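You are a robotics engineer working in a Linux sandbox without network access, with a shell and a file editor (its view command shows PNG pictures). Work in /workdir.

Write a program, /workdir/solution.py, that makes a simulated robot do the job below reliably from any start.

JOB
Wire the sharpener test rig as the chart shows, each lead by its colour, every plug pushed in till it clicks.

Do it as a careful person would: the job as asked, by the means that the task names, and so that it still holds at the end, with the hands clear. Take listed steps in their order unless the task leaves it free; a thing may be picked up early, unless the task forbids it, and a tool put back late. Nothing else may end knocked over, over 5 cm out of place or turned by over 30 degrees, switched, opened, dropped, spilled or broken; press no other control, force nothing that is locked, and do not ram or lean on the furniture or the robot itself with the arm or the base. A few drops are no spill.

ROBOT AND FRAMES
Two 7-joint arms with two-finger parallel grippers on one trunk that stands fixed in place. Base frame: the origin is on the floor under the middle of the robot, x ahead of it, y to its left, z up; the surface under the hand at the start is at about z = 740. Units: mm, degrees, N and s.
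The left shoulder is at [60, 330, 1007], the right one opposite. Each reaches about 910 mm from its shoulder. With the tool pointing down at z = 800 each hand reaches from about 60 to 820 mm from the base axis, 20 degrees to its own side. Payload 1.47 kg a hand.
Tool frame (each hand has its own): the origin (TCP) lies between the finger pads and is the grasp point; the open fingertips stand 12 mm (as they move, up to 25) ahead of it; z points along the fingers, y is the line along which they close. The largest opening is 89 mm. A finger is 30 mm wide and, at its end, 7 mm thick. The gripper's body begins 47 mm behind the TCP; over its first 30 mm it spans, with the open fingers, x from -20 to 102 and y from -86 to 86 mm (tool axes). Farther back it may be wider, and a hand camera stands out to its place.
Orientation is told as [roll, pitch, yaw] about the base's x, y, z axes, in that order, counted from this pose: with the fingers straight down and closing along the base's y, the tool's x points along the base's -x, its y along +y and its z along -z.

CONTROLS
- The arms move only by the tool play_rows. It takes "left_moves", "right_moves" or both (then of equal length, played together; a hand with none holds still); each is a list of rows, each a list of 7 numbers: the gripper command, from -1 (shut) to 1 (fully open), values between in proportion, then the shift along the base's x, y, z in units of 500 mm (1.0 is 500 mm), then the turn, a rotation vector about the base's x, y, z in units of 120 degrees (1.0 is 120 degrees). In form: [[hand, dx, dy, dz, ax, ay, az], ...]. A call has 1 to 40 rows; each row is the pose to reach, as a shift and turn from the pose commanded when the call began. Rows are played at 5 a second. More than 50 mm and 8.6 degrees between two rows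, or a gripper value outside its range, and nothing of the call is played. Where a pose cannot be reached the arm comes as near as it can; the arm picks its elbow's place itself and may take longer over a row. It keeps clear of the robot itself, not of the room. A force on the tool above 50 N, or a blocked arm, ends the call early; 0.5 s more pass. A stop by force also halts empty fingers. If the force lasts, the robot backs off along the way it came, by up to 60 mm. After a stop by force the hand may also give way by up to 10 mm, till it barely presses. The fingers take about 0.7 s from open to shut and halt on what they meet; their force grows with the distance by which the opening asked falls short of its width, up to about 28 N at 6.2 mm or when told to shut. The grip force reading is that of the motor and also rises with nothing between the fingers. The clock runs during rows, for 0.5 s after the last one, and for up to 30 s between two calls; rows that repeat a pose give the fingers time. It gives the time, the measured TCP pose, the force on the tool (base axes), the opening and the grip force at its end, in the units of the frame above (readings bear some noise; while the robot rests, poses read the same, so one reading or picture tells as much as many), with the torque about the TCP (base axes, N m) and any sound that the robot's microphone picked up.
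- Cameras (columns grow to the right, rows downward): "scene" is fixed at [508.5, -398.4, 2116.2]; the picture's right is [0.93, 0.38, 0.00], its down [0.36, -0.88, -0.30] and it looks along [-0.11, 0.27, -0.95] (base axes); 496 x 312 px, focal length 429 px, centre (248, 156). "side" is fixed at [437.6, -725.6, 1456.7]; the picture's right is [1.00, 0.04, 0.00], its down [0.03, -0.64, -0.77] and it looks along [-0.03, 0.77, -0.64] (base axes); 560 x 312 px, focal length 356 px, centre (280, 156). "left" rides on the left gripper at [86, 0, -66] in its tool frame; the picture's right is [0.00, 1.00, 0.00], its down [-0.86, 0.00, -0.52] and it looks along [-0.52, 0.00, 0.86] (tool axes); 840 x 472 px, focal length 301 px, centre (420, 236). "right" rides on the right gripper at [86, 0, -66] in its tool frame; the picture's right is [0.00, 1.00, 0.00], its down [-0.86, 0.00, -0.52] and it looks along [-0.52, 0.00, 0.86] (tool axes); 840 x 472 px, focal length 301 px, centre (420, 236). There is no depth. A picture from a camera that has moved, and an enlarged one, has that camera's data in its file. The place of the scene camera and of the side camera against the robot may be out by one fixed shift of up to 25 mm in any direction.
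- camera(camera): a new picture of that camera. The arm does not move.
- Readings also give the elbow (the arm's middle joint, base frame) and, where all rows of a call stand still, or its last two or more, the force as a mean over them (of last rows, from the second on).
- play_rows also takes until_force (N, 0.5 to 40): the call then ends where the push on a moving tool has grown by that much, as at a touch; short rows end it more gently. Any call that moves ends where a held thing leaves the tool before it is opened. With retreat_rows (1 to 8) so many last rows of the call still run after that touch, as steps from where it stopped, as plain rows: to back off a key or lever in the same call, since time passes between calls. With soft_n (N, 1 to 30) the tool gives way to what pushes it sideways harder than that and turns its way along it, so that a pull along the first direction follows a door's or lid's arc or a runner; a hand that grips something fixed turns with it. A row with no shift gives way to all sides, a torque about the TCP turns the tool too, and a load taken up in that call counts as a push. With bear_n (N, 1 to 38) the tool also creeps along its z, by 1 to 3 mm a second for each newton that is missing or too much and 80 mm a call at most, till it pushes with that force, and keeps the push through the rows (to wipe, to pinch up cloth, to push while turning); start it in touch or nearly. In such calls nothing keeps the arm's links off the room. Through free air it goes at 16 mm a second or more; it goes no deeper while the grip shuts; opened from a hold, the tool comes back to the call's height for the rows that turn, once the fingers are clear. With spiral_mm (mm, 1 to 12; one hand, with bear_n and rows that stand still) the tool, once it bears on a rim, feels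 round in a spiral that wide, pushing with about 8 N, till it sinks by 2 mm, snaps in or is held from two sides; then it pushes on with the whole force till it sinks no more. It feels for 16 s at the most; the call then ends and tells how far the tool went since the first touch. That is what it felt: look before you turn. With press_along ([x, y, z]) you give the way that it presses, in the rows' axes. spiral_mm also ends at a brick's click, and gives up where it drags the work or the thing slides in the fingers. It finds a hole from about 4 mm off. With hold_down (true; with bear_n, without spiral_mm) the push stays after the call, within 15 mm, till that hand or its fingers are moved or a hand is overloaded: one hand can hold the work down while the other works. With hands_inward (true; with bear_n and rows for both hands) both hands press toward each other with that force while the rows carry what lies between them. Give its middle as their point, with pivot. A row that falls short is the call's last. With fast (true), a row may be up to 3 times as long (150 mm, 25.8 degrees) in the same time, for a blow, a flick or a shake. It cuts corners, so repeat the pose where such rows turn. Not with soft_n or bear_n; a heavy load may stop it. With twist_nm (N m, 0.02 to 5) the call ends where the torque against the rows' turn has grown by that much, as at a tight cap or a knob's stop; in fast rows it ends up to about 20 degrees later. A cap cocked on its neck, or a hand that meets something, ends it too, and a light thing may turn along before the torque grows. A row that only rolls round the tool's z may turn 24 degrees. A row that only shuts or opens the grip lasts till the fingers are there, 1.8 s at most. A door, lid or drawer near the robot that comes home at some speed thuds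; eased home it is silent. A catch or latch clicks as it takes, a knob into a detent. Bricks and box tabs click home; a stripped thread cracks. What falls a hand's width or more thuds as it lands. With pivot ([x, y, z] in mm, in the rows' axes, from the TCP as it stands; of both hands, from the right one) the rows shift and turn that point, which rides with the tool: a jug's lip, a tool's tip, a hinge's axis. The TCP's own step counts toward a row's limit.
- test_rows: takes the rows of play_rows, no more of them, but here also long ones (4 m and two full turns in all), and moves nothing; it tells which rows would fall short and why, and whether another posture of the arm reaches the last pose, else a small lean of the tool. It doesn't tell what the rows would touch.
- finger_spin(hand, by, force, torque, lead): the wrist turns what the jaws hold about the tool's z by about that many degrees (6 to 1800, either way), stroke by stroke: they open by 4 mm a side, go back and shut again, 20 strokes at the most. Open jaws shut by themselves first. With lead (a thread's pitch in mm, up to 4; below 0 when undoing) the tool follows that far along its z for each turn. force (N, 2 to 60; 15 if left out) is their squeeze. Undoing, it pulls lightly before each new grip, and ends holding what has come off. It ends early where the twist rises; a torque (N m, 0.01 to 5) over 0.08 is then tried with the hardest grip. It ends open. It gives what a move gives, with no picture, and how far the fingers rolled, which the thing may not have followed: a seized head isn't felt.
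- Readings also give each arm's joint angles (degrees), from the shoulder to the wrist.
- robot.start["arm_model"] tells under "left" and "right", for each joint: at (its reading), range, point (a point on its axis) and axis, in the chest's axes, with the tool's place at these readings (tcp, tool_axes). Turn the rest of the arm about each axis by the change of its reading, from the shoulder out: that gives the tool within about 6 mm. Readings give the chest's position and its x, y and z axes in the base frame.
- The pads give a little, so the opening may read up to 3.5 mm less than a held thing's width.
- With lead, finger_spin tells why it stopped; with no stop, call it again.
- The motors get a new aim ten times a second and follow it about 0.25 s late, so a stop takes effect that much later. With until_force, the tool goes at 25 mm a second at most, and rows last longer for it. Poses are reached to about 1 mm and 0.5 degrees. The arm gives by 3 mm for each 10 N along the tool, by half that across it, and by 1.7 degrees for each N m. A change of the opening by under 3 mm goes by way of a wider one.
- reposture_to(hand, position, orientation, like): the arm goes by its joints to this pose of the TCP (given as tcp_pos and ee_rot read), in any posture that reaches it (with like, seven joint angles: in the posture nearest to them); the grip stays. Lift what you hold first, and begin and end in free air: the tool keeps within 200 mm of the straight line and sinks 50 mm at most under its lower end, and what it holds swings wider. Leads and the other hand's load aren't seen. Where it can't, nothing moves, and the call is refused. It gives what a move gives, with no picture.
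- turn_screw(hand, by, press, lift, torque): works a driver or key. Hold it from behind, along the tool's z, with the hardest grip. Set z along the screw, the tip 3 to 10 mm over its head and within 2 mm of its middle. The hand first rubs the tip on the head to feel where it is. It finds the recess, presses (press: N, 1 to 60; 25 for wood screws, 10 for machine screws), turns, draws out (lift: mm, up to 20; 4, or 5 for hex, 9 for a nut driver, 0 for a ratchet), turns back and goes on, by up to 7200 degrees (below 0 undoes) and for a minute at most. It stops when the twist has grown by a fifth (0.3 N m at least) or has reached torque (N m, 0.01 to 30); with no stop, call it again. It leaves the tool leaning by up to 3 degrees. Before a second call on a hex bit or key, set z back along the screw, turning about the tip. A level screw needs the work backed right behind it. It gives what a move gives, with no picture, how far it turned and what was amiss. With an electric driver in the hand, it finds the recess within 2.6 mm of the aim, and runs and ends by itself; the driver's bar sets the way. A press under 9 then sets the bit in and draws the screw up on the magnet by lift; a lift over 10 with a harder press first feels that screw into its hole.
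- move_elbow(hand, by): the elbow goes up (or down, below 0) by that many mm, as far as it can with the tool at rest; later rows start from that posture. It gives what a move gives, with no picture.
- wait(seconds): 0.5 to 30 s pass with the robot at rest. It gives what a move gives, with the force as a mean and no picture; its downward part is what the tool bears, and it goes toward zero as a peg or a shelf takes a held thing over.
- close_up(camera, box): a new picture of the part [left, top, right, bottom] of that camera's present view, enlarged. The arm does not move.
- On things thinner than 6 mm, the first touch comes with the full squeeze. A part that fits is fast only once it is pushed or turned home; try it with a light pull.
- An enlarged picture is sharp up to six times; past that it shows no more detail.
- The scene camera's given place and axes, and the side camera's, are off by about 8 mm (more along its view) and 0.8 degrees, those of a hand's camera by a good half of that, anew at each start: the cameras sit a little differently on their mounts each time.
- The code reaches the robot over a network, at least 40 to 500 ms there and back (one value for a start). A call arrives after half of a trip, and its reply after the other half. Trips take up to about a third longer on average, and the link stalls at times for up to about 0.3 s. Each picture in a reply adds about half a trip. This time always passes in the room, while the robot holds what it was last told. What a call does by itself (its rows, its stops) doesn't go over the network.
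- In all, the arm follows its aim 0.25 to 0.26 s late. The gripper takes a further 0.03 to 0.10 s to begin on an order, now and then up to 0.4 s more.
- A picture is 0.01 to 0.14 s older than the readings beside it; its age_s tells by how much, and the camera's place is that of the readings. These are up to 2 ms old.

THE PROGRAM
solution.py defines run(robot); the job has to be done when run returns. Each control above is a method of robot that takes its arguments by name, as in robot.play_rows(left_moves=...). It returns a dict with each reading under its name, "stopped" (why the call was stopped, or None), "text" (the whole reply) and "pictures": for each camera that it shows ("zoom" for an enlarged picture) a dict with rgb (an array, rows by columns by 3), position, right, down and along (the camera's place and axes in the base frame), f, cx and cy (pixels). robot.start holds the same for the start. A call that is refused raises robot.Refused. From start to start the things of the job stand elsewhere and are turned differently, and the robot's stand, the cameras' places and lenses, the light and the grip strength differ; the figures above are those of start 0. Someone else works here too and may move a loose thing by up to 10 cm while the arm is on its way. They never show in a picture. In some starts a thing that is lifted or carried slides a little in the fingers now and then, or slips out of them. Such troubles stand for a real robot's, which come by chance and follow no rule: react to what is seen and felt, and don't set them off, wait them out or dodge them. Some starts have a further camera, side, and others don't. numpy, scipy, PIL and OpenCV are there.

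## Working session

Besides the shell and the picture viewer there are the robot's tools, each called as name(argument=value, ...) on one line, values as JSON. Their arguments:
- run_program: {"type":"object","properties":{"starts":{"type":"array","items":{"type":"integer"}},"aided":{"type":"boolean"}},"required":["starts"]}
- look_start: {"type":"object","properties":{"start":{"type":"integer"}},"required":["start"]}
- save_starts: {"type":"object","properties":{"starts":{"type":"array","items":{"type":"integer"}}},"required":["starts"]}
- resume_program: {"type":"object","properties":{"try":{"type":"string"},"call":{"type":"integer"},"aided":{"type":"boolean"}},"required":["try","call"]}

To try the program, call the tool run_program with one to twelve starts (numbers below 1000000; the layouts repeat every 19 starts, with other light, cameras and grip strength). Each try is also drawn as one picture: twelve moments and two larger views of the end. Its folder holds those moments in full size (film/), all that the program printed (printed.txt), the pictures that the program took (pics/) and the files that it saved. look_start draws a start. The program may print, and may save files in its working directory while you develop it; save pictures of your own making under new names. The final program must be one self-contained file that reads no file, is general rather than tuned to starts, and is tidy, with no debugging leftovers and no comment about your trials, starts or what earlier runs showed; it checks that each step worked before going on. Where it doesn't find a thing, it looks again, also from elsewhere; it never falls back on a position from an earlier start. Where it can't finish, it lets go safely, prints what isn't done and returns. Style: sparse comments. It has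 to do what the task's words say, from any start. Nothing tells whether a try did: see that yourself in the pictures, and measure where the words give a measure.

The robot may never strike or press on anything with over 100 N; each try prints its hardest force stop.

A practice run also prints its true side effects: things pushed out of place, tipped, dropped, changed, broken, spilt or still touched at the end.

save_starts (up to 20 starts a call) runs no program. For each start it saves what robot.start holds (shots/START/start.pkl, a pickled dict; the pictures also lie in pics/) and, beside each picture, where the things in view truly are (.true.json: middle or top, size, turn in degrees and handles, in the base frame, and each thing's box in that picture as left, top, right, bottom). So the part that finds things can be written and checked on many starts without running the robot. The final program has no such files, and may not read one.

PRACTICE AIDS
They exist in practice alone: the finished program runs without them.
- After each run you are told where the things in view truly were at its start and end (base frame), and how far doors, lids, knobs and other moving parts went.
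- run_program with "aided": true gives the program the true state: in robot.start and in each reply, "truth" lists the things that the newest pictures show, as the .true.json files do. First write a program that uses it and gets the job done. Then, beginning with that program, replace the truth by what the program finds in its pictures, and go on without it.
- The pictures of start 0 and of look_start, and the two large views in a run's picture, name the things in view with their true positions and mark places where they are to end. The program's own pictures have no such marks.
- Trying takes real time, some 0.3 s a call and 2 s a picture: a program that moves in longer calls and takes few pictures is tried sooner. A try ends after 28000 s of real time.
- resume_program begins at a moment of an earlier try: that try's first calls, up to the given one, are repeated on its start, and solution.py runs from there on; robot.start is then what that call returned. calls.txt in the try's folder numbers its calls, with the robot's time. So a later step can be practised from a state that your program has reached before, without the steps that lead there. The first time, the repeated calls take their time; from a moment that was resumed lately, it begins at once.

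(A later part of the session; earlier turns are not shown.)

```bash
cd /workdir && ls -la . src runs && cat src/a_vision.py
```

```text
.:
total 132
drwxr-xr-x  8 agent agent  4096 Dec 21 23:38 .
drwxr-xr-x 22 root  root   4096 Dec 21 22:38 ..
-rw-r--r--  1 agent agent  1409 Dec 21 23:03 base.py
-rw-r--r--  1 agent agent   519 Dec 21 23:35 cal0.pkl
-rw-r--r--  1 agent agent   714 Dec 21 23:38 devrec.py
-rw-r--r--  1 agent agent   838 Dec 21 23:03 exp1.py
-rw-r--r--  1 agent agent  1177 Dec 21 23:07 exp2.py
-rw-r--r--  1 agent agent  1396 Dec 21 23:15 exp3.py
-rw-r--r--  1 agent agent  1004 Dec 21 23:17 exp4.py
-rw-r--r--  1 agent agent  1946 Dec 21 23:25 exp5.py
-rw-r--r--  1 agent agent  1027 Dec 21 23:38 exp6.py
-rw-r--r--  1 agent agent  2127 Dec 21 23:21 kin.py
-rw-r--r--  1 agent agent   839 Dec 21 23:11 mont.py
drwxr-xr-x  2 agent agent  4096 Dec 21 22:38 pics
drwxr-xr-x 11 agent agent  4096 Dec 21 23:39 runs
drwxr-xr-x 21 agent agent  4096 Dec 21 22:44 shots
-rw-r--r--  1 agent agent 26449 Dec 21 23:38 solution.py
drwxr-xr-x  2 agent agent  4096 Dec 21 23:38 src
drwxr-xr-x  3 agent agent  4096 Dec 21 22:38 start0
-rw-r--r--  1 agent agent   905 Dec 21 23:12 t1.py
-rw-r--r--  1 agent agent  2959 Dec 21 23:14 t2.py
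-rw-r--r--  1 agent agent  1088 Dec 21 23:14 t3.py
-rw-r--r--  1 agent agent   877 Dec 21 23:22 t4.py
-rw-r--r--  1 agent agent   879 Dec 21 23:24 t5.py
-rw-r--r--  1 agent agent   953 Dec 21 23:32 t6.py
-rw-r--r--  1 agent agent   978 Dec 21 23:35 t7.py
drwxr-xr-x  2 agent agent  4096 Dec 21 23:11 v

runs:
total 44
drwxr-xr-x 11 agent agent 4096 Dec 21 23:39 .
drwxr-xr-x  8 agent agent 4096 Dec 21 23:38 ..
drwxr-xr-x  3 agent agent 4096 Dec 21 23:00 002_start16
drwxr-xr-x  4 agent agent 4096 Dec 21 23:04 003_start0
drwxr-xr-x  4 agent agent 4096 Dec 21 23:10 004_start0
drwxr-xr-x  4 agent agent 4096 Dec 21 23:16 005_start0
drwxr-xr-x  4 agent agent 4096 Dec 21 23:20 006_start0
drwxr-xr-x  4 agent agent 4096 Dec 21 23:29 007_start0
drwxr-xr-x  4 agent agent 4096 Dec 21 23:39 008_start1
drwxr-xr-x  4 agent agent 4096 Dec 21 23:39 008_start16
drwxr-xr-x  4 agent agent 4096 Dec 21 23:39 008_start18

src:
total 36
drwxr-xr-x 2 agent agent  4096 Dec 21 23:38 .
drwxr-xr-x 8 agent agent  4096 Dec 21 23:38 ..
-rw-r--r-- 1 agent agent 16594 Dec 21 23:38 a_vision.py
-rw-r--r-- 1 agent agent  8114 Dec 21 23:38 b_motion.py
"""Wires the sharpener test rig as its chart shows.

The hand cameras are calibrated on the sockets and read the chart. Then each plug in turn is found,
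gripped from above, measured in the fingers and pushed into its socket till it clicks.
Units are mm, degrees and N. A hand pose is [x, y, z, tilt, yaw]; tilt leans the fingers forward.
"""
from collections import Counter
from dataclasses import dataclass
from functools import cache, cached_property

import cv2
import numpy as np
from scipy.optimize import least_squares
from scipy.spatial.transform import Rotation

UP = np.array([0.0, 0.0, 1.0])
BENCH_Z = 740
SOCKETS, SOCKET_HEIGHT = 8, 45

# Hue and saturation of the leads, white-balanced on the bench.
COLOURS = {'red': (3, 0.64), 'yellow': (49, 0.67), 'green': (130, 0.48), 'blue': (221, 0.54)}

# A plug's profile as (station, radius), counted from the middle of its body towards the pin.
BODY = ((-14, 6.0), (-13, 6.9), (13, 6.9), (14, 6.0))
RELIEF = ((-26, 2.8), (-14, 4.0))
CABLE_STUB = ((-42, 2.0), (-26, 2.0))
PLUG_RADIUS, SHOULDER, PIN_TIP, TAIL = 7, 14, 44, -26
CABLE_LENGTH = 340

# The hand camera in tool axes.
CAMERA_PLACE = np.array([86.0, 0.0, -66.0])
CAMERA_AXES = np.array([[0, 1, 0], [-0.856, 0, -0.517], [-0.517, 0, 0.856]]).T


class Trouble(Exception):
    """The job cannot go on."""


def heading(yaw):
    return np.array([np.cos(np.radians(yaw)), np.sin(np.radians(yaw)), 0.0])


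def wrap(angle):
    return (angle + 180) % 360 - 180


def turn(vector):
    return cv2.Rodrigues(np.radians(np.asarray(vector, float)))[0]


def grid(*axes):
    return np.stack(np.meshgrid(*axes, indexing='ij'), -1).astype(float)


def lookup(image, pixels):
    flat = pixels.reshape(-1, pixels.shape[-2], 2).astype(np.float32)
    found = cv2.remap(image, flat[..., 0], flat[..., 1], cv2.INTER_LINEAR)
    return found.reshape(pixels.shape[:-1] + image.shape[2:])


def peak(scores):
    """The best score and its place (row, column), to a fraction of a cell."""
    place = np.array(np.unravel_index(scores.argmax(), scores.shape), float)
    row, column = place.astype(int)
    for axis, (line, i) in enumerate(((scores[:, column], row), (scores[row], column))):
        if 0 < i < len(line) - 1:
            place[axis] += 0.5 * (line[i - 1] - line[i + 1]) / (line[i - 1] - 2 * line[i] + line[i + 1] - 1e-9)
    return float(scores.max()), place


class View:
    """A picture with its camera, corrected by the mount's error (shift and turn in the camera's axes)."""

    def __init__(self, picture, mount=np.zeros(6), white=None):
        axes = np.column_stack([picture[key] for key in ('right', 'down', 'along')])
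        self.eye = np.asarray(picture['position']) + axes @ mount[:3]
        self.axes = axes @ turn(mount[3:])
        self.f, self.middle = picture['f'], np.array([picture['cx'], picture['cy']]) - 0.5
        self.rgb, self.white = picture['rgb'], white

    def project(self, points):
        local = (points - self.eye) @ self.axes
        return self.middle + self.f * local[..., :2] / np.maximum(local[..., 2:], 1.0)

    def scale(self, point):
        """Pixels to the mm."""
        return self.f / max((point - self.eye) @ self.axes[:, 2], 1.0)

    def shows(self, points):
        pixels = self.project(points)
        return ((pixels >= 1) & (pixels <= np.array(self.rgb.shape[1::-1]) - 2)).all(-1)

    def sample(self, image, points):
        return lookup(image, self.project(points))

    def balance(self, bench_points):
        seen = self.sample(self.rgb, bench_points)[self.shows(bench_points)].astype(float)
        if len(seen) > 20:
            self.white = np.median(seen[seen.sum(1) > 0.6 * np.percentile(seen.sum(1), 80)], 0)

    @cached_property
    def grey(self):
        r, g, b = cv2.split(self.rgb)
        return np.minimum(np.minimum(r, g), b).astype(np.float32)

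    @cached_property
    def tints(self):
        """For each colour, how much of it each pixel holds (about 0 to 1)."""
        r, g, b = cv2.split(cv2.GaussianBlur((self.rgb / self.white).astype(np.float32), (0, 0), 0.6))
        chroma, hue = cv2.cartToPolar(r - (g + b) / 2, 0.866 * (g - b), angleInDegrees=True)
        saturation = chroma / (np.maximum(np.maximum(r, g), b) + 0.3)
        return {name: np.clip(saturation / full, 0, 1.2) * np.clip((24 - abs(wrap(hue - own))) / 10, 0, 1)
                for name, (own, full) in COLOURS.items()}


class Rig:
    """The sockets from left to right. Rig coordinates: gap to the front panels, leftward, height over the bench."""

    def __init__(self, sockets):
        self.sockets = np.array(sockets)
        middle = self.sockets.mean(0)
        slope = np.polyfit(self.sockets[:, 1], self.sockets[:, 0], 1)[0]
        self.yaw = -np.degrees(np.arctan(slope))
        self.inward, self.left = heading(self.yaw), heading(self.yaw + 90)
        self.origin = middle - SOCKET_HEIGHT * UP
        self.axes = np.array([-self.inward, self.left, UP])
        self.bench = self.origin[2]
        self.across = self.local(self.sockets)[:, 1]

    def at(self, coordinates):
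        return self.origin + np.asarray(coordinates, float) @ self.axes

    def local(self, points):
        return (points - self.origin) @ self.axes.T

    def seated(self, socket):
        return Plug(self.at([SHOULDER, self.across[socket], SOCKET_HEIGHT]), self.yaw)


@cache
def ring_shapes(cell):
    steps = np.arange(-13, 13.1, cell)
    radius = np.hypot(*np.meshgrid(steps, steps)).astype(np.float32)
    ring, collar, hole = (np.clip((edge - radius) / max(cell, 0.8) + 0.5, 0, 1) for edge in (10, 5, 3.2))
    return ring - 0.5 * collar - 0.7 * hole, -0.4 * ring - 0.6 * hole


def ring_scores(image, cell):
    """How well a socket (a light or a dark ring round a hole) explains each patch of a head-on picture."""
    return np.maximum(*(cv2.matchTemplate(image, shape, cv2.TM_CCOEFF_NORMED) for shape in ring_shapes(cell)))


def find_sockets(views):
    """Sweeps an upright plane over the bench for a straight row of rings; rough places, or None."""
    xs, ys = np.arange(400, 840, 2.0), np.arange(-600, 700, 1.0)
    scores = np.zeros((len(xs), len(ys)), np.float32)
    for view in views:
        lens = np.array([[view.f, 0, view.middle[0]], [0, view.f, view.middle[1]], [0, 0, 1]]) @ view.axes.T
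        for row, x in zip(scores, xs):
            corner = np.array([x, ys[0], BENCH_Z + SOCKET_HEIGHT - 13])
            plane = lens @ np.column_stack([[0, 1, 0], UP, corner - view.eye])
            strip = cv2.warpPerspective(view.grey, plane, (len(ys), 27), flags=cv2.INTER_LINEAR | cv2.WARP_INVERSE_MAP)
            row[13:-13] = np.maximum(row[13:-13], ring_scores(strip, 1.0)[0])
    rows, columns = np.nonzero((scores > 0.62) & (scores == cv2.dilate(scores, np.ones((17, 41)))))
    rings, worth = np.column_stack([xs[rows], ys[columns]]), scores[rows, columns] ** 4
    best, best_worth = None, 0
    for slope in np.arange(-0.2, 0.21, 0.01):
        offsets = rings[:, 0] - slope * rings[:, 1]
        for offset in offsets:
            fit = worth * np.clip(1 - ((offsets - offset) / 25) ** 2, 0, 1)
            chosen = np.argsort(-fit)[:SOCKETS]
            if np.count_nonzero(fit) >= SOCKETS and fit[chosen].sum() > best_worth:
                best, best_worth = rings[chosen], fit[chosen].sum()
    if best is None:
        return None
    return np.column_stack([best[np.argsort(-best[:, 1])], np.full(SOCKETS, BENCH_Z + SOCKET_HEIGHT)])


def sight_socket(view, rig, socket, reach):
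    """The pixel at which a socket shows near its expected place, or None."""
    cell = 0.5
    steps = np.arange(-reach - 13, reach + 13.1, cell)
    patch = rig.sockets[socket] + grid([0], steps, steps)[0] @ rig.axes
    if not view.shows(patch[2 * reach:-2 * reach, 2 * reach:-2 * reach]).all():
        return None
    score, place = peak(ring_scores(view.sample(view.grey, patch), cell))
    if score < 0.8 or abs(place * cell - reach).max() > reach - 1:
        return None
    return view.project(rig.sockets[socket] + np.r_[0, place * cell - reach] @ rig.axes)


def calibrate(shots, sockets):
    """Adjusts the sockets and both camera mounts to (hand, picture) shots; None if they do not agree."""
    rig, mounts = Rig(sockets), {'left': np.zeros(6), 'right': np.zeros(6)}

    def unpack(x):
        return {'left': x[:6], 'right': x[6:12]}, x[12:].reshape(-1, 3)

    def errors(x):
        trial, places = unpack(x)
        pixels = np.array([View(picture, trial[hand]).project(places) for hand, picture in shots])
        local = Rig(places).local(places)
        return np.concatenate([(pixels[seen] - sighted[seen]).ravel() / 0.25, x[:12] / np.tile([6] * 3 + [0.6] * 3, 2),
                               local[:, 0] / 0.3, (local[:, 2] - SOCKET_HEIGHT) / 0.3, (places - sockets).ravel() / 30])

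    for reach in (22, 8, 4):
        sighted = np.full((len(shots), SOCKETS, 2), np.nan)
        for i, (hand, picture) in enumerate(shots):
            view = View(picture, mounts[hand])
            for socket in range(SOCKETS):
                pixel = sight_socket(view, rig, socket, reach)
                sighted[i, socket] = np.nan if pixel is None else pixel
        seen = np.isfinite(sighted[..., 0])
        result = least_squares(errors, np.r_[mounts['left'], mounts['right'], rig.sockets.ravel()], loss='soft_l1')
        mounts, places = unpack(result.x)
        rig = Rig(places)
    doubt = np.sqrt(np.diag(np.linalg.inv(result.jac.T @ result.jac)))
    if seen.sum(0).min() < 2 or doubt.max() > 1.0 or np.median(abs(result.fun[:2 * seen.sum()])) > 2:
        return None
    return rig, mounts


def read_chart(view, rig):
    """The colour for each socket, from left to right: scans across the chart's lines for their order."""
    across, heights = np.arange(400, -400, -1.0), np.arange(30, 230, 2.0)
    votes = Counter()
    for slope in np.arange(-0.3, 0.31, 0.04):
        points = grid([-270], across, heights)[0].transpose(1, 0, 2)
        points[..., 2] += slope * across
        pixels = view.project(rig.at(points))
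        tints = np.array([lookup(view.tints[name], pixels) for name in COLOURS])
        paper = lookup(view.grey, pixels)
        paper = paper > 0.7 * np.percentile(paper, 97)
        for row, white in zip(tints.transpose(1, 0, 2), paper):
            edges = np.flatnonzero(np.diff(np.r_[False, row.max(0) > 0.25, False])).reshape(-1, 2)
            order = tuple(list(COLOURS)[row[:, a:b].sum(1).argmax()] for a, b in edges
                          if 2 <= b - a <= 11 and white[max(a - 7, 0):a].any() and white[b:b + 7].any())
            if sorted(order) == sorted(2 * list(COLOURS)):
                votes[order] += 1
    ranked = votes.most_common(2) + [(None, 0)] * 2
    return ranked[0][0] if ranked[0][1] >= max(6, 4 * ranked[1][1]) else None


@dataclass
class Plug:
    centre: np.ndarray
    yaw: float
    pitch: float = 0.0

    @cached_property
    def axes(self):
        """Rows: towards the pin, leftward, upward."""
        return (turn([0, 0, self.yaw]) @ turn([0, -self.pitch, 0])).T

    def station(self, along):
        return self.centre + np.multiply.outer(along, self.axes[0])

    def place(self, points):
        return self.centre + points @ self.axes

    def moved(self, step):
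        return Plug(self.place(step[:3]), wrap(self.yaw + step[3]), self.pitch + step[4])

    def outline(self, view, profile):
        """The corners of a part's silhouette, in the plug's own axes."""
        angles = np.linspace(0, 2 * np.pi, 48, endpoint=False)
        rims = np.vstack([np.column_stack([np.full(48, along), radius * np.cos(angles), radius * np.sin(angles)])
                          for along, radius in profile])
        return rims[cv2.convexHull(view.project(self.place(rims)).astype(np.float32), returnPoints=False)[:, 0]]

    def paint(self, view, image, value, profiles, corner=(0, 0), margin=0):
        for profile in profiles:
            grown = [(along + margin * np.sign(along - np.mean(profile, 0)[0]), r + margin) for along, r in profile]
            polygon = view.project(self.place(self.outline(view, grown))) - corner
            cv2.fillConvexPoly(image, np.round(polygon * 16).astype(np.int32), value, cv2.LINE_8, 4)
        return image


def match_plug(view, tint, plug, slack):
    """How like a plug the picture is within `slack` mm of this one, and the plug shifted to the best place."""
    scale, middle = view.scale(plug.centre), view.project(plug.centre)
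    half, pad = round(36 * scale), max(round(slack * scale), 1)
    size = 2 * half + 1
    shape = plug.paint(view, np.zeros((size, size), np.float32), 1.0, (BODY, RELIEF, CABLE_STUB), middle - half, -0.4)
    shape = cv2.GaussianBlur(shape, (0, 0), 0.8)
    steps = np.arange(-half - pad, half + pad + 1)
    patch = lookup(tint, middle + grid(steps, steps)[..., ::-1])
    score, place = peak(cv2.matchTemplate(patch, shape, cv2.TM_CCOEFF_NORMED))
    ray = view.axes @ np.r_[(middle + place[::-1] - pad - view.middle) / view.f, 1]
    return score, Plug(view.eye + ray * (plug.centre[2] - view.eye[2]) / ray[2], plug.yaw, plug.pitch)


def plug_edges(view, tint, plug, reach):
    """Points on the plug's outline (own axes), with the picture's edge beside each and the outline's normal."""
    points, normals = [], []
    for profile in (BODY, RELIEF):
        corners = plug.outline(view, profile)
        corners = np.vstack([corners, corners[:1]])
        pixels = view.project(plug.place(corners))
        run = np.r_[0, np.cumsum(np.linalg.norm(np.diff(pixels, axis=0), axis=1))]
        marks = np.arange(0, run[-1], view.scale(plug.centre))
        part = np.column_stack([np.interp(marks, run, column) for column in corners.T])
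        pixels = view.project(plug.place(part))
        normal = (np.roll(pixels, -1, 0) - np.roll(pixels, 1, 0))[:, ::-1] * [1, -1]
        normal *= np.sign(((pixels - pixels.mean(0)) * normal).sum(1, keepdims=True))
        points.append(part)
        normals.append(normal / np.maximum(np.linalg.norm(normal, axis=1, keepdims=True), 1e-6))
    points, normals = np.vstack(points), np.vstack(normals)
    pixels = view.project(plug.place(points))
    offsets = np.linspace(-1, 1, 41) * max(reach * view.scale(plug.centre), 3)
    across = lookup(tint, pixels[:, None] + offsets[:, None] * normals[:, None])
    inside, outside = across[:, :8].mean(1), across[:, -8:].mean(1)
    clear = (inside > 0.55) & (outside < 0.45) & (inside - outside > 0.35) & view.shows(plug.place(points))
    covered = np.clip((across - outside[:, None]) / np.maximum(inside - outside, 0.1)[:, None], 0, 1).mean(1)
    edges = pixels + normals * (offsets[0] * (1 - 2 * covered))[:, None]
    return points[clear], edges[clear], normals[clear]


def fit_plug(views, colour, plug, doubt, reaches=(4, 3, 2)):
    """Fits the outline; `doubt` is that of [along, leftward, upward, yaw, pitch]. Also gives the share that fits."""
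    def errors(step):
        trial = plug.moved(step)
        off = [((view.project(trial.place(points)) - edges) * normals).sum(1) / (0.4 + 0.15 * view.scale(plug.centre))
               for view, (points, edges, normals) in zip(views, found)]
        return np.concatenate(off + [step / doubt])

    step = np.zeros(5)
    for reach in reaches:
        found = [plug_edges(view, view.tints[colour], plug.moved(step), reach) for view in views]
        result = least_squares(errors, step, loss='soft_l1')
        step = result.x
    return plug.moved(step), np.count_nonzero(abs(result.fun[:-5]) < 2) / (100 * len(views))


def find_plugs(view, rig, colour, seated):
    """Loose plugs of a colour on the bench, each with its likeness; `seated` ones are left out."""
    tint = view.tints[colour].copy()
    for plug in seated:
        plug.paint(view, tint, 0.0, (BODY, RELIEF), margin=2)
    points = rig.at(grid(np.arange(6, 380, 1.5), np.arange(-520, 650, 1.5), [PLUG_RADIUS])[:, :, 0])
    thick = cv2.blur(np.minimum(view.sample(tint, points), 0.8) / 0.8, (8, 8))
    thick = cv2.GaussianBlur(thick, (0, 0), 3)
    rows, columns = np.nonzero((thick > 0.5) & (thick == cv2.dilate(thick, np.ones((11, 11)))))
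    found = []
    for i in np.argsort(-thick[rows, columns])[:6]:
        seed = points[rows[i], columns[i]]
        score, plug = max((match_plug(view, tint, Plug(seed, yaw), 9) for yaw in range(-180, 180, 15)),
                          key=lambda match: match[0])
        if score > 0.6:
            plug = fit_plug([view], colour, plug, np.array([6, 6, 0.1, 12, 0.1]), (4, 3))[0]
            found.append((match_plug(view, tint, plug, 1)[0], plug))
    return found
```

```bash
cd /workdir && cat src/b_motion.py && cat devrec.py && cat exp6.py && cat mont.py
```

```text
def tool_axes(tilt, yaw):
    return turn([0, 0, yaw]) @ turn([0, -tilt, 0]) @ np.diag([-1.0, 1.0, -1.0])


def between(poses, step, swing):
    """The poses along a chain of straight moves, at most `step` mm and `swing` degrees apart."""
    chain = []
    for a, b in zip(poses, poses[1:]):
        count = int(np.ceil(max(np.linalg.norm(b[:3] - a[:3]) / step, np.linalg.norm(b[3:] - a[3:]) / swing, 1)))
        chain += [a + (b - a) * (k + 1) / count for k in range(count)]
    return chain


class Kinematics:
    """One arm's joints, for choosing postures that stay off their ends."""

    def __init__(self, start, hand):
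        model, chest = start['arm_model'][hand], np.array(start['chest position'])
        self.side = 1 if hand == 'right' else -1
        self.zero, (self.low, self.high) = np.array(model['at']), np.array(model['range']).T
        self.points, self.axes = np.array(model['point']) + chest, np.array(model['axis'])
        self.tcp, self.tool = np.array(model['tcp']) + chest, np.array(model['tool_axes']).T

    def forward(self, joints):
        rotation, shift, points, axes = np.eye(3), np.zeros(3), [], []
        for point, axis, angle in zip(self.points, self.axes, joints - self.zero):
            points.append(rotation @ point + shift)
            axes.append(rotation @ axis)
            rotation = rotation @ turn(axis * angle)
            shift = points[-1] - rotation @ point
        return rotation @ self.tcp + shift, rotation @ self.tool, np.array(points), np.array(axes)

    def solve(self, pose, joints, rounds):
        goal = tool_axes(*pose[3:])
        for left in range(rounds, 0, -1):
            tcp, tool, points, axes = self.forward(joints)
            error = np.r_[(pose[:3] - tcp) / 300, cv2.Rodrigues(goal @ tool.T)[0].ravel()]
            jacobian = np.vstack([np.cross(axes, tcp - points).T / 300, axes.T])
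            inverse = np.linalg.solve(jacobian @ jacobian.T + 1e-4 * np.eye(6), jacobian).T
            step = np.degrees(inverse @ error)
            if left > 3:
                ease = 0.5 * (np.clip(joints, self.low + 35, self.high - 35) - joints)
                ease -= 0.05 * joints * [0, 0, 1, 0, 1, 0, 0]
                step += ease - inverse @ jacobian @ ease
            joints = np.clip(joints + step * min(1, 15 / (abs(step).max() + 1e-9)), self.low, self.high)
        return joints if np.linalg.norm(error) < 0.01 else None

    def postures(self, pose):
        """The postures that reach a pose, with the wrist wound either way."""
        bearing = np.degrees(np.arctan2(*(pose[1::-1] - self.points[0, 1::-1])))
        wrist = (self.side * (bearing - pose[4])) % 360 - 180
        seeds = [np.array([self.side * bearing, 15, 0, 130, 0, 30, np.clip(wound, -160, 160)])
                 for wound in (wrist - 360, wrist, wrist + 360) if abs(wound) < 235]
        return [joints for joints in (self.solve(pose, seed, 30) for seed in seeds) if joints is not None]

    def margin(self, joints, poses):
        """How near any joint comes to its end along the poses; below 0 if one is out of reach."""
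        least = np.inf
        for pose in between(poses, 150, 20):
            joints = self.solve(pose, joints, 10)
            if joints is None:
                return -1
            least = min(least, (joints - self.low).min(), (self.high - joints).min())
        return least


class Arm:
    def __init__(self, robot, hand):
        self.robot, self.hand = robot, hand
        self.kinematics = Kinematics(robot.start, hand)
        self.side = self.kinematics.side
        self.mount, self.home, self.opening = np.zeros(6), None, 89
        self.note(robot.start)

    def note(self, reply):
        self.reply = reply
        self.position = np.array(reply[f'{self.hand}_tcp_pos'], float)
        rotation = Rotation.from_euler('xyz', reply[f'{self.hand}_ee_rot'], degrees=True).as_matrix()
        self.axes = rotation @ tool_axes(0, 0)
        self.joints = np.array(reply[f'{self.hand}_joint angles'], float)
        self.width = reply[f'{self.hand}_grip_width']
        self.force = np.array(reply[f'{self.hand}_wrist_force'], float)
        return not reply['stopped'] and not any('out of reach' in key for key in reply)

    @property
    def pose(self):
        back = self.axes[:, 0]
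        return np.r_[self.position, np.degrees([np.arcsin(-back[2]), np.arctan2(-back[1], -back[0])])]

    def unwound(self, poses):
        """The poses from the present one on, the first reached by the shorter turn."""
        here = self.pose
        wound = 360 * round((poses[0][4] - here[4]) / 360)
        return [here] + [np.array(pose, float) - [0, 0, 0, 0, wound] for pose in poses]

    def rows(self, chain):
        rows, last = [], np.zeros(3)
        for pose in chain:
            twist = Rotation.from_matrix(tool_axes(*pose[3:]) @ self.axes.T).as_rotvec(degrees=True)
            if np.linalg.norm(twist - last) > 180:
                twist *= 1 - 360 / np.linalg.norm(twist)
            last = twist
            rows.append([self.grip, *((pose[:3] - self.position) / 500).tolist(), *(twist / 120).tolist()])
        return rows

    @property
    def grip(self):
        return 2 * self.opening / 89 - 1

    def play(self, rows, **options):
        return self.note(self.robot.play_rows(**{f'{self.hand}_moves': rows}, **options))

    def reaches(self, poses):
        reply = self.robot.test_rows(**{f'{self.hand}_moves': self.rows(between(self.unwound(poses), 250, 40))})
        return not any('fall short' in key for key in reply)

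    def move(self, poses, speed=220, **options):
        """Goes through the poses in straight lines; False if it was stopped or fell short."""
        chain = between(self.unwound(poses), speed / 5, 8)
        return all(self.play(self.rows(chain[i:i + 40]), **options) for i in range(0, len(chain), 40))

    def shift(self, vector, speed, **options):
        """Shifts the commanded pose, so that a load on the tool is kept."""
        count = min(int(np.ceil(np.linalg.norm(vector) * 5 / speed)), 40)
        return self.play([[self.grip, *(vector * (k + 1) / count / 500).tolist(), 0, 0, 0] for k in range(count)],
                         **options)

    def set_opening(self, opening):
        self.opening = opening
        self.play([[self.grip, 0, 0, 0, 0, 0, 0]])

    def reposture(self, pose, like=None):
        if like is None:
            like = min(self.kinematics.postures(pose), key=lambda joints: joints[6], default=None)
        if like is None:
            return False
        try:
            return self.note(self.robot.reposture_to(hand=self.hand, position=pose[:3].tolist(), like=like.tolist(),
                                                     orientation=[0.0, float(-pose[3]), float(wrap(pose[4]))]))
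        except self.robot.Refused:
            return False

    def picture(self):
        return self.robot.camera(camera=self.hand)['pictures'][self.hand]

    def close_up(self, point, size, white):
        """An enlarged view, `size` pixels high, round a point."""
        lens = self.robot.start['pictures'][self.hand]
        local = self.axes.T @ (point - self.position) - CAMERA_PLACE
        local = local @ CAMERA_AXES - self.mount[:3]
        height, width = lens['rgb'].shape[:2]
        half = np.array([size * width / height, size]) / 2
        middle = np.clip(lens['f'] * local[:2] / local[2] + [lens['cx'], lens['cy']], half, [width, height] - half)
        reply = self.robot.close_up(camera=self.hand, box=[int(edge) for edge in (*(middle - half), *(middle + half))])
        return View(reply['pictures']['zoom'], self.mount, white)


def move_together(robot, goals):
    """Moves both arms at once, each in a straight line to its pose."""
    ends = {arm: arm.unwound([pose]) for arm, pose in goals.items()}
    count = max(len(between(pair, 44, 8)) for pair in ends.values())
    reply = robot.play_rows(**{f'{arm.hand}_moves': arm.rows([a + (b - a) * (k + 1) / count for k in range(count)])
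                               for arm, (a, b) in ends.items()})
    return all([arm.note(reply) for arm in goals])


import pickle as _pickle, time as _time
_run = run
class _Rec:
    def __init__(s, robot):
        s._r = robot; s.start = robot.start; s.Refused = robot.Refused; s.log = []; s.t0 = _time.time()
    def __getattr__(s, name):
        def call(**kw):
            try:
                r = getattr(s._r, name)(**kw)
            except s.Refused as e:
                s.log.append((name, kw, ('refused', str(e)), _time.time() - s.t0)); print('REFUSED', name, e); raise
            s.log.append((name, kw, r, _time.time() - s.t0))
            return r
        return call
def run(robot):
    rec = _Rec(robot)
    try:
        _run(rec)
    finally:
        _pickle.dump((robot.start, rec.log), open('log.pkl', 'wb'))


def run(robot):
    np.set_printoptions(precision=1, suppress=True, linewidth=170)
    left, right = arms = Arm(robot, 'left'), Arm(robot, 'right')
    for arm in arms:
        print(arm.reposture(np.array([360, -200 * arm.side, 1020, 28, 0.0])), arm.joints)
    shots = [(arm.hand, arm.picture()) for arm in arms]
    rig = Rig(find_sockets([View(p) for _, p in shots])); print(rig.sockets.T)
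    yr = min(rig.origin[1] - 130, -40); yl = max(rig.origin[1] + 170, yr + 330)
    x = rig.origin[0]
    for gap, z, tilt, yaw in [(110, 880, 20, -30), (130, 870, 45, 5), (140, 1060, 32, 0)]:
        print(move_together(robot, {left: np.array([x - gap, yl, z, tilt, -yaw]), right: np.array([x - gap, yr, z, tilt, yaw])}), left.joints, right.joints)
        shots += [(arm.hand, arm.picture()) for arm in arms]
    for arm in arms: arm.close_up(rig.at([-270, 0, 130]), 200, None)
    for arm in arms:
        print(arm.reposture(np.array([x - 117, -330 * arm.side, 1030, -10, 0.0])), arm.joints)
    for arm in arms: arm.picture()
import sys, cv2, numpy as np
def mont(ims, out, cols=3, scale=1.0, rot=False):
    ims = [cv2.resize(i, None, fx=scale, fy=scale, interpolation=cv2.INTER_AREA) if scale != 1 else i for i in ims]
    if rot: ims = [i[::-1, ::-1] for i in ims]
    h = max(i.shape[0] for i in ims); w = max(i.shape[1] for i in ims)
    W = np.zeros((h * ((len(ims) + cols - 1) // cols), w * cols, 3), np.uint8)
    for k, i in enumerate(ims):
        W[h * (k // cols):h * (k // cols) + i.shape[0], w * (k % cols):w * (k % cols) + i.shape[1]] = i
    cv2.imwrite(out, W)
if __name__ == '__main__':
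    out, cols, scale = sys.argv[1], int(sys.argv[2]), float(sys.argv[3])
    ims = []
    for f in sys.argv[4:]:
        i = cv2.imread(f); cv2.putText(i, f.split('/')[-1][:-4], (5, 22), 0, 0.8, (255, 255, 0), 2); ims.append(i)
    mont(ims, out, cols, scale)
```

```bash
cd /workdir && ls runs/008_start1/pics | grep png && cat runs/008_start1/printed.txt && python3 mont.py v/a.png 3 0.7 runs/008_start16/pics/*.png && cat t7.py && cat shots/16/pics/000_scene.true.json | head -60
```

```text
000_left.png
000_right.png
000_scene.png
000_side.png
003_left.png
004_right.png
007_left.png
008_right.png
010_left.png
011_right.png
013_left.png
014_right.png
015_zoom.png
017_zoom.png
018_left.png
019_right.png
True [  29.3  -50.9    1.8  157.2  -16.4   50.6 -141.5]
True [  29.3  -51.     1.6  157.2  -16.3   50.5 -141.5]
[[ 568.  570.  570.  574.  574.  572.  572.  578.]
 [ 229.  132.   73.  -17.  -76. -179. -238. -365.]
 [ 785.  785.  785.  785.  785.  785.  785.  785.]]
True [ 14.5  -3.9  15.9 140.1 -27.7  36.4 -98.2] [  12.9   -6.8   11.8  144.2  -27.5   33.6 -103.4]
True [   6.6   -9.2   18.2  151.7 -116.1   13.2  -47.2] [   3.5  -12.2   14.3  153.1 -127.7    8.5  -40.9]
True [  37.1  -32.6   -3.2  141.7  -26.3   46.3 -131.9] [  35.8  -37.5   -6.7  145.   -26.9   46.5 -136.3]
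False [  37.1  -32.6   -3.2  141.7  -26.3   46.3 -131.9]
False [  35.8  -37.5   -6.7  145.   -26.9   46.5 -136.3]
import sys, pickle, json, time
sys.path.insert(0, 'src')
from a_vision import *
np.set_printoptions(precision=1, suppress=True, linewidth=170)
log = pickle.load(open('runs/004_start0/log.pkl','rb'))
t = time.time(); s = find_sockets([View(log[0][2]), View(log[9][2])]); print(s.T, time.time() - t)
t = time.time(); rig, mounts = calibrate([(n, p) for n, r, p in log], s); print(rig.sockets.T, mounts, time.time() - t)
pickle.dump((rig.sockets, mounts), open('cal0.pkl', 'wb'))
for i in range(19):
    st = pickle.load(open(f'shots/{i}/start.pkl', 'rb'))
    vs = [View(st['pictures'][c]) for c in ('left', 'right')]
    s = find_sockets(vs)
    if s is None: print(i, None); continue
    rig = Rig(s); out = []
    for v in vs:
        v.balance(rig.at(grid(np.arange(40, 280, 15), np.arange(-300, 350, 15), [0])[:, :, 0])); c = read_chart(v, rig); out.append(c and ''.join(x[0] for x in c))
    print(i, rig.origin[:2], round(rig.yaw, 1), rig.across - rig.across[3] + 30, out)
{"time_s": 0.0, "things": [{"name": "red lead", "centre": [515.0, 199.0, 743.0], "corners": [[598.0, 155.0, 747.0], [583.0, 264.0, 747.0], [472.0, 232.0, 742.0], [481.0, 155.0, 742.0]], "top_z": 747.0, "box": [165, 198, 227, 255]}, {"name": "red plug", "centre": [616.0, 269.0, 747.0], "size": [14.0, 14.0, 70.0], "yaw": -82.0, "tilt": 90, "foot_top_z": [740.0, 754.0], "box": [141, 223, 166, 238]}, {"name": "red plug", "centre": [631.0, 160.0, 747.0], "size": [14.0, 14.0, 70.0], "yaw": -82.0, "tilt": 90, "foot_top_z": [740.0, 754.0], "box": [165, 185, 189, 199]}, {"name": "yellow lead", "centre": [515.0, 233.0, 744.0], "corners": [[605.0, 200.0, 747.0], [572.0, 305.0, 747.0], [464.0, 261.0, 744.0], [488.0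, 186.0, 744.0]], "top_z": 747.0, "box": [158, 210, 217, 268]}, {"name": "yellow plug", "centre": [604.0, 315.0, 747.0], "size": [14.0, 14.0, 70.0], "yaw": -73.0, "tilt": 90, "foot_top_z": [740.0, 754.0], "box": [131, 242, 158, 254]}, {"name": "yellow plug", "centre": [636.0, 210.0, 747.0], "size": [14.0, 14.0, 70.0], "yaw": -73.0, "tilt": 90, "foot_top_z": [740.0, 754.0], "box": [150, 201, 176, 212]}, {"name": "green lead", "centre": [437.0, -121.0, 743.0], "corners": [[521.0, -78.0, 747.0], [395.0, -82.0, 742.0], [395.0, -153.0, 742.0], [505.0, -187.0, 747.0]], "top_z": 747.0, "box": [267, 119, 322, 173]}, {"name": "green plug", "centre": [553.0, -82.0, 747.0], "size": [14.0, 14.0, 70.0], "yaw": -98.0, "tilt": 90, "foot_top_z": [740.0, 754.0], "box": [248, 129, 267, 147]}, {"name": "green plug", "centre": [538.0, -191.0, 747.0], "size": [14.0, 14.0, 70.0], "yaw": -98.0, "tilt": 90, "foot_top_z": [740.0, 754.0], "box": [276, 103, 295, 120]}, {"name": "blue lead", "centre": [434.0, 101.0, 743.0], "corners": [[517.0, 59.0, 747.0], [500.0, 167.0, 748.0], [393.0, 142.0, 742.0], [405.0, 55.0, 742.0]], "top_z": 748.0, "box": [217, 186, 275, 243]}, {"name": "blue plug", "centre": [533.0, 172.0, 747.0], "size": [14.0, 14.0, 70.0], "yaw": -81.0, "tilt": 89, "foot_top_z": [739.0, 755.0], "box": [192, 211, 217, 225]}, {"name": "blue plug", "centre": [550.0, 64.0, 747.0], "size": [14.0, 14.0, 70.0], "yaw": -81.0, "tilt": 90, "foot_top_z": [740.0, 754.0], "box": [213, 174, 237, 188]}]}
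```

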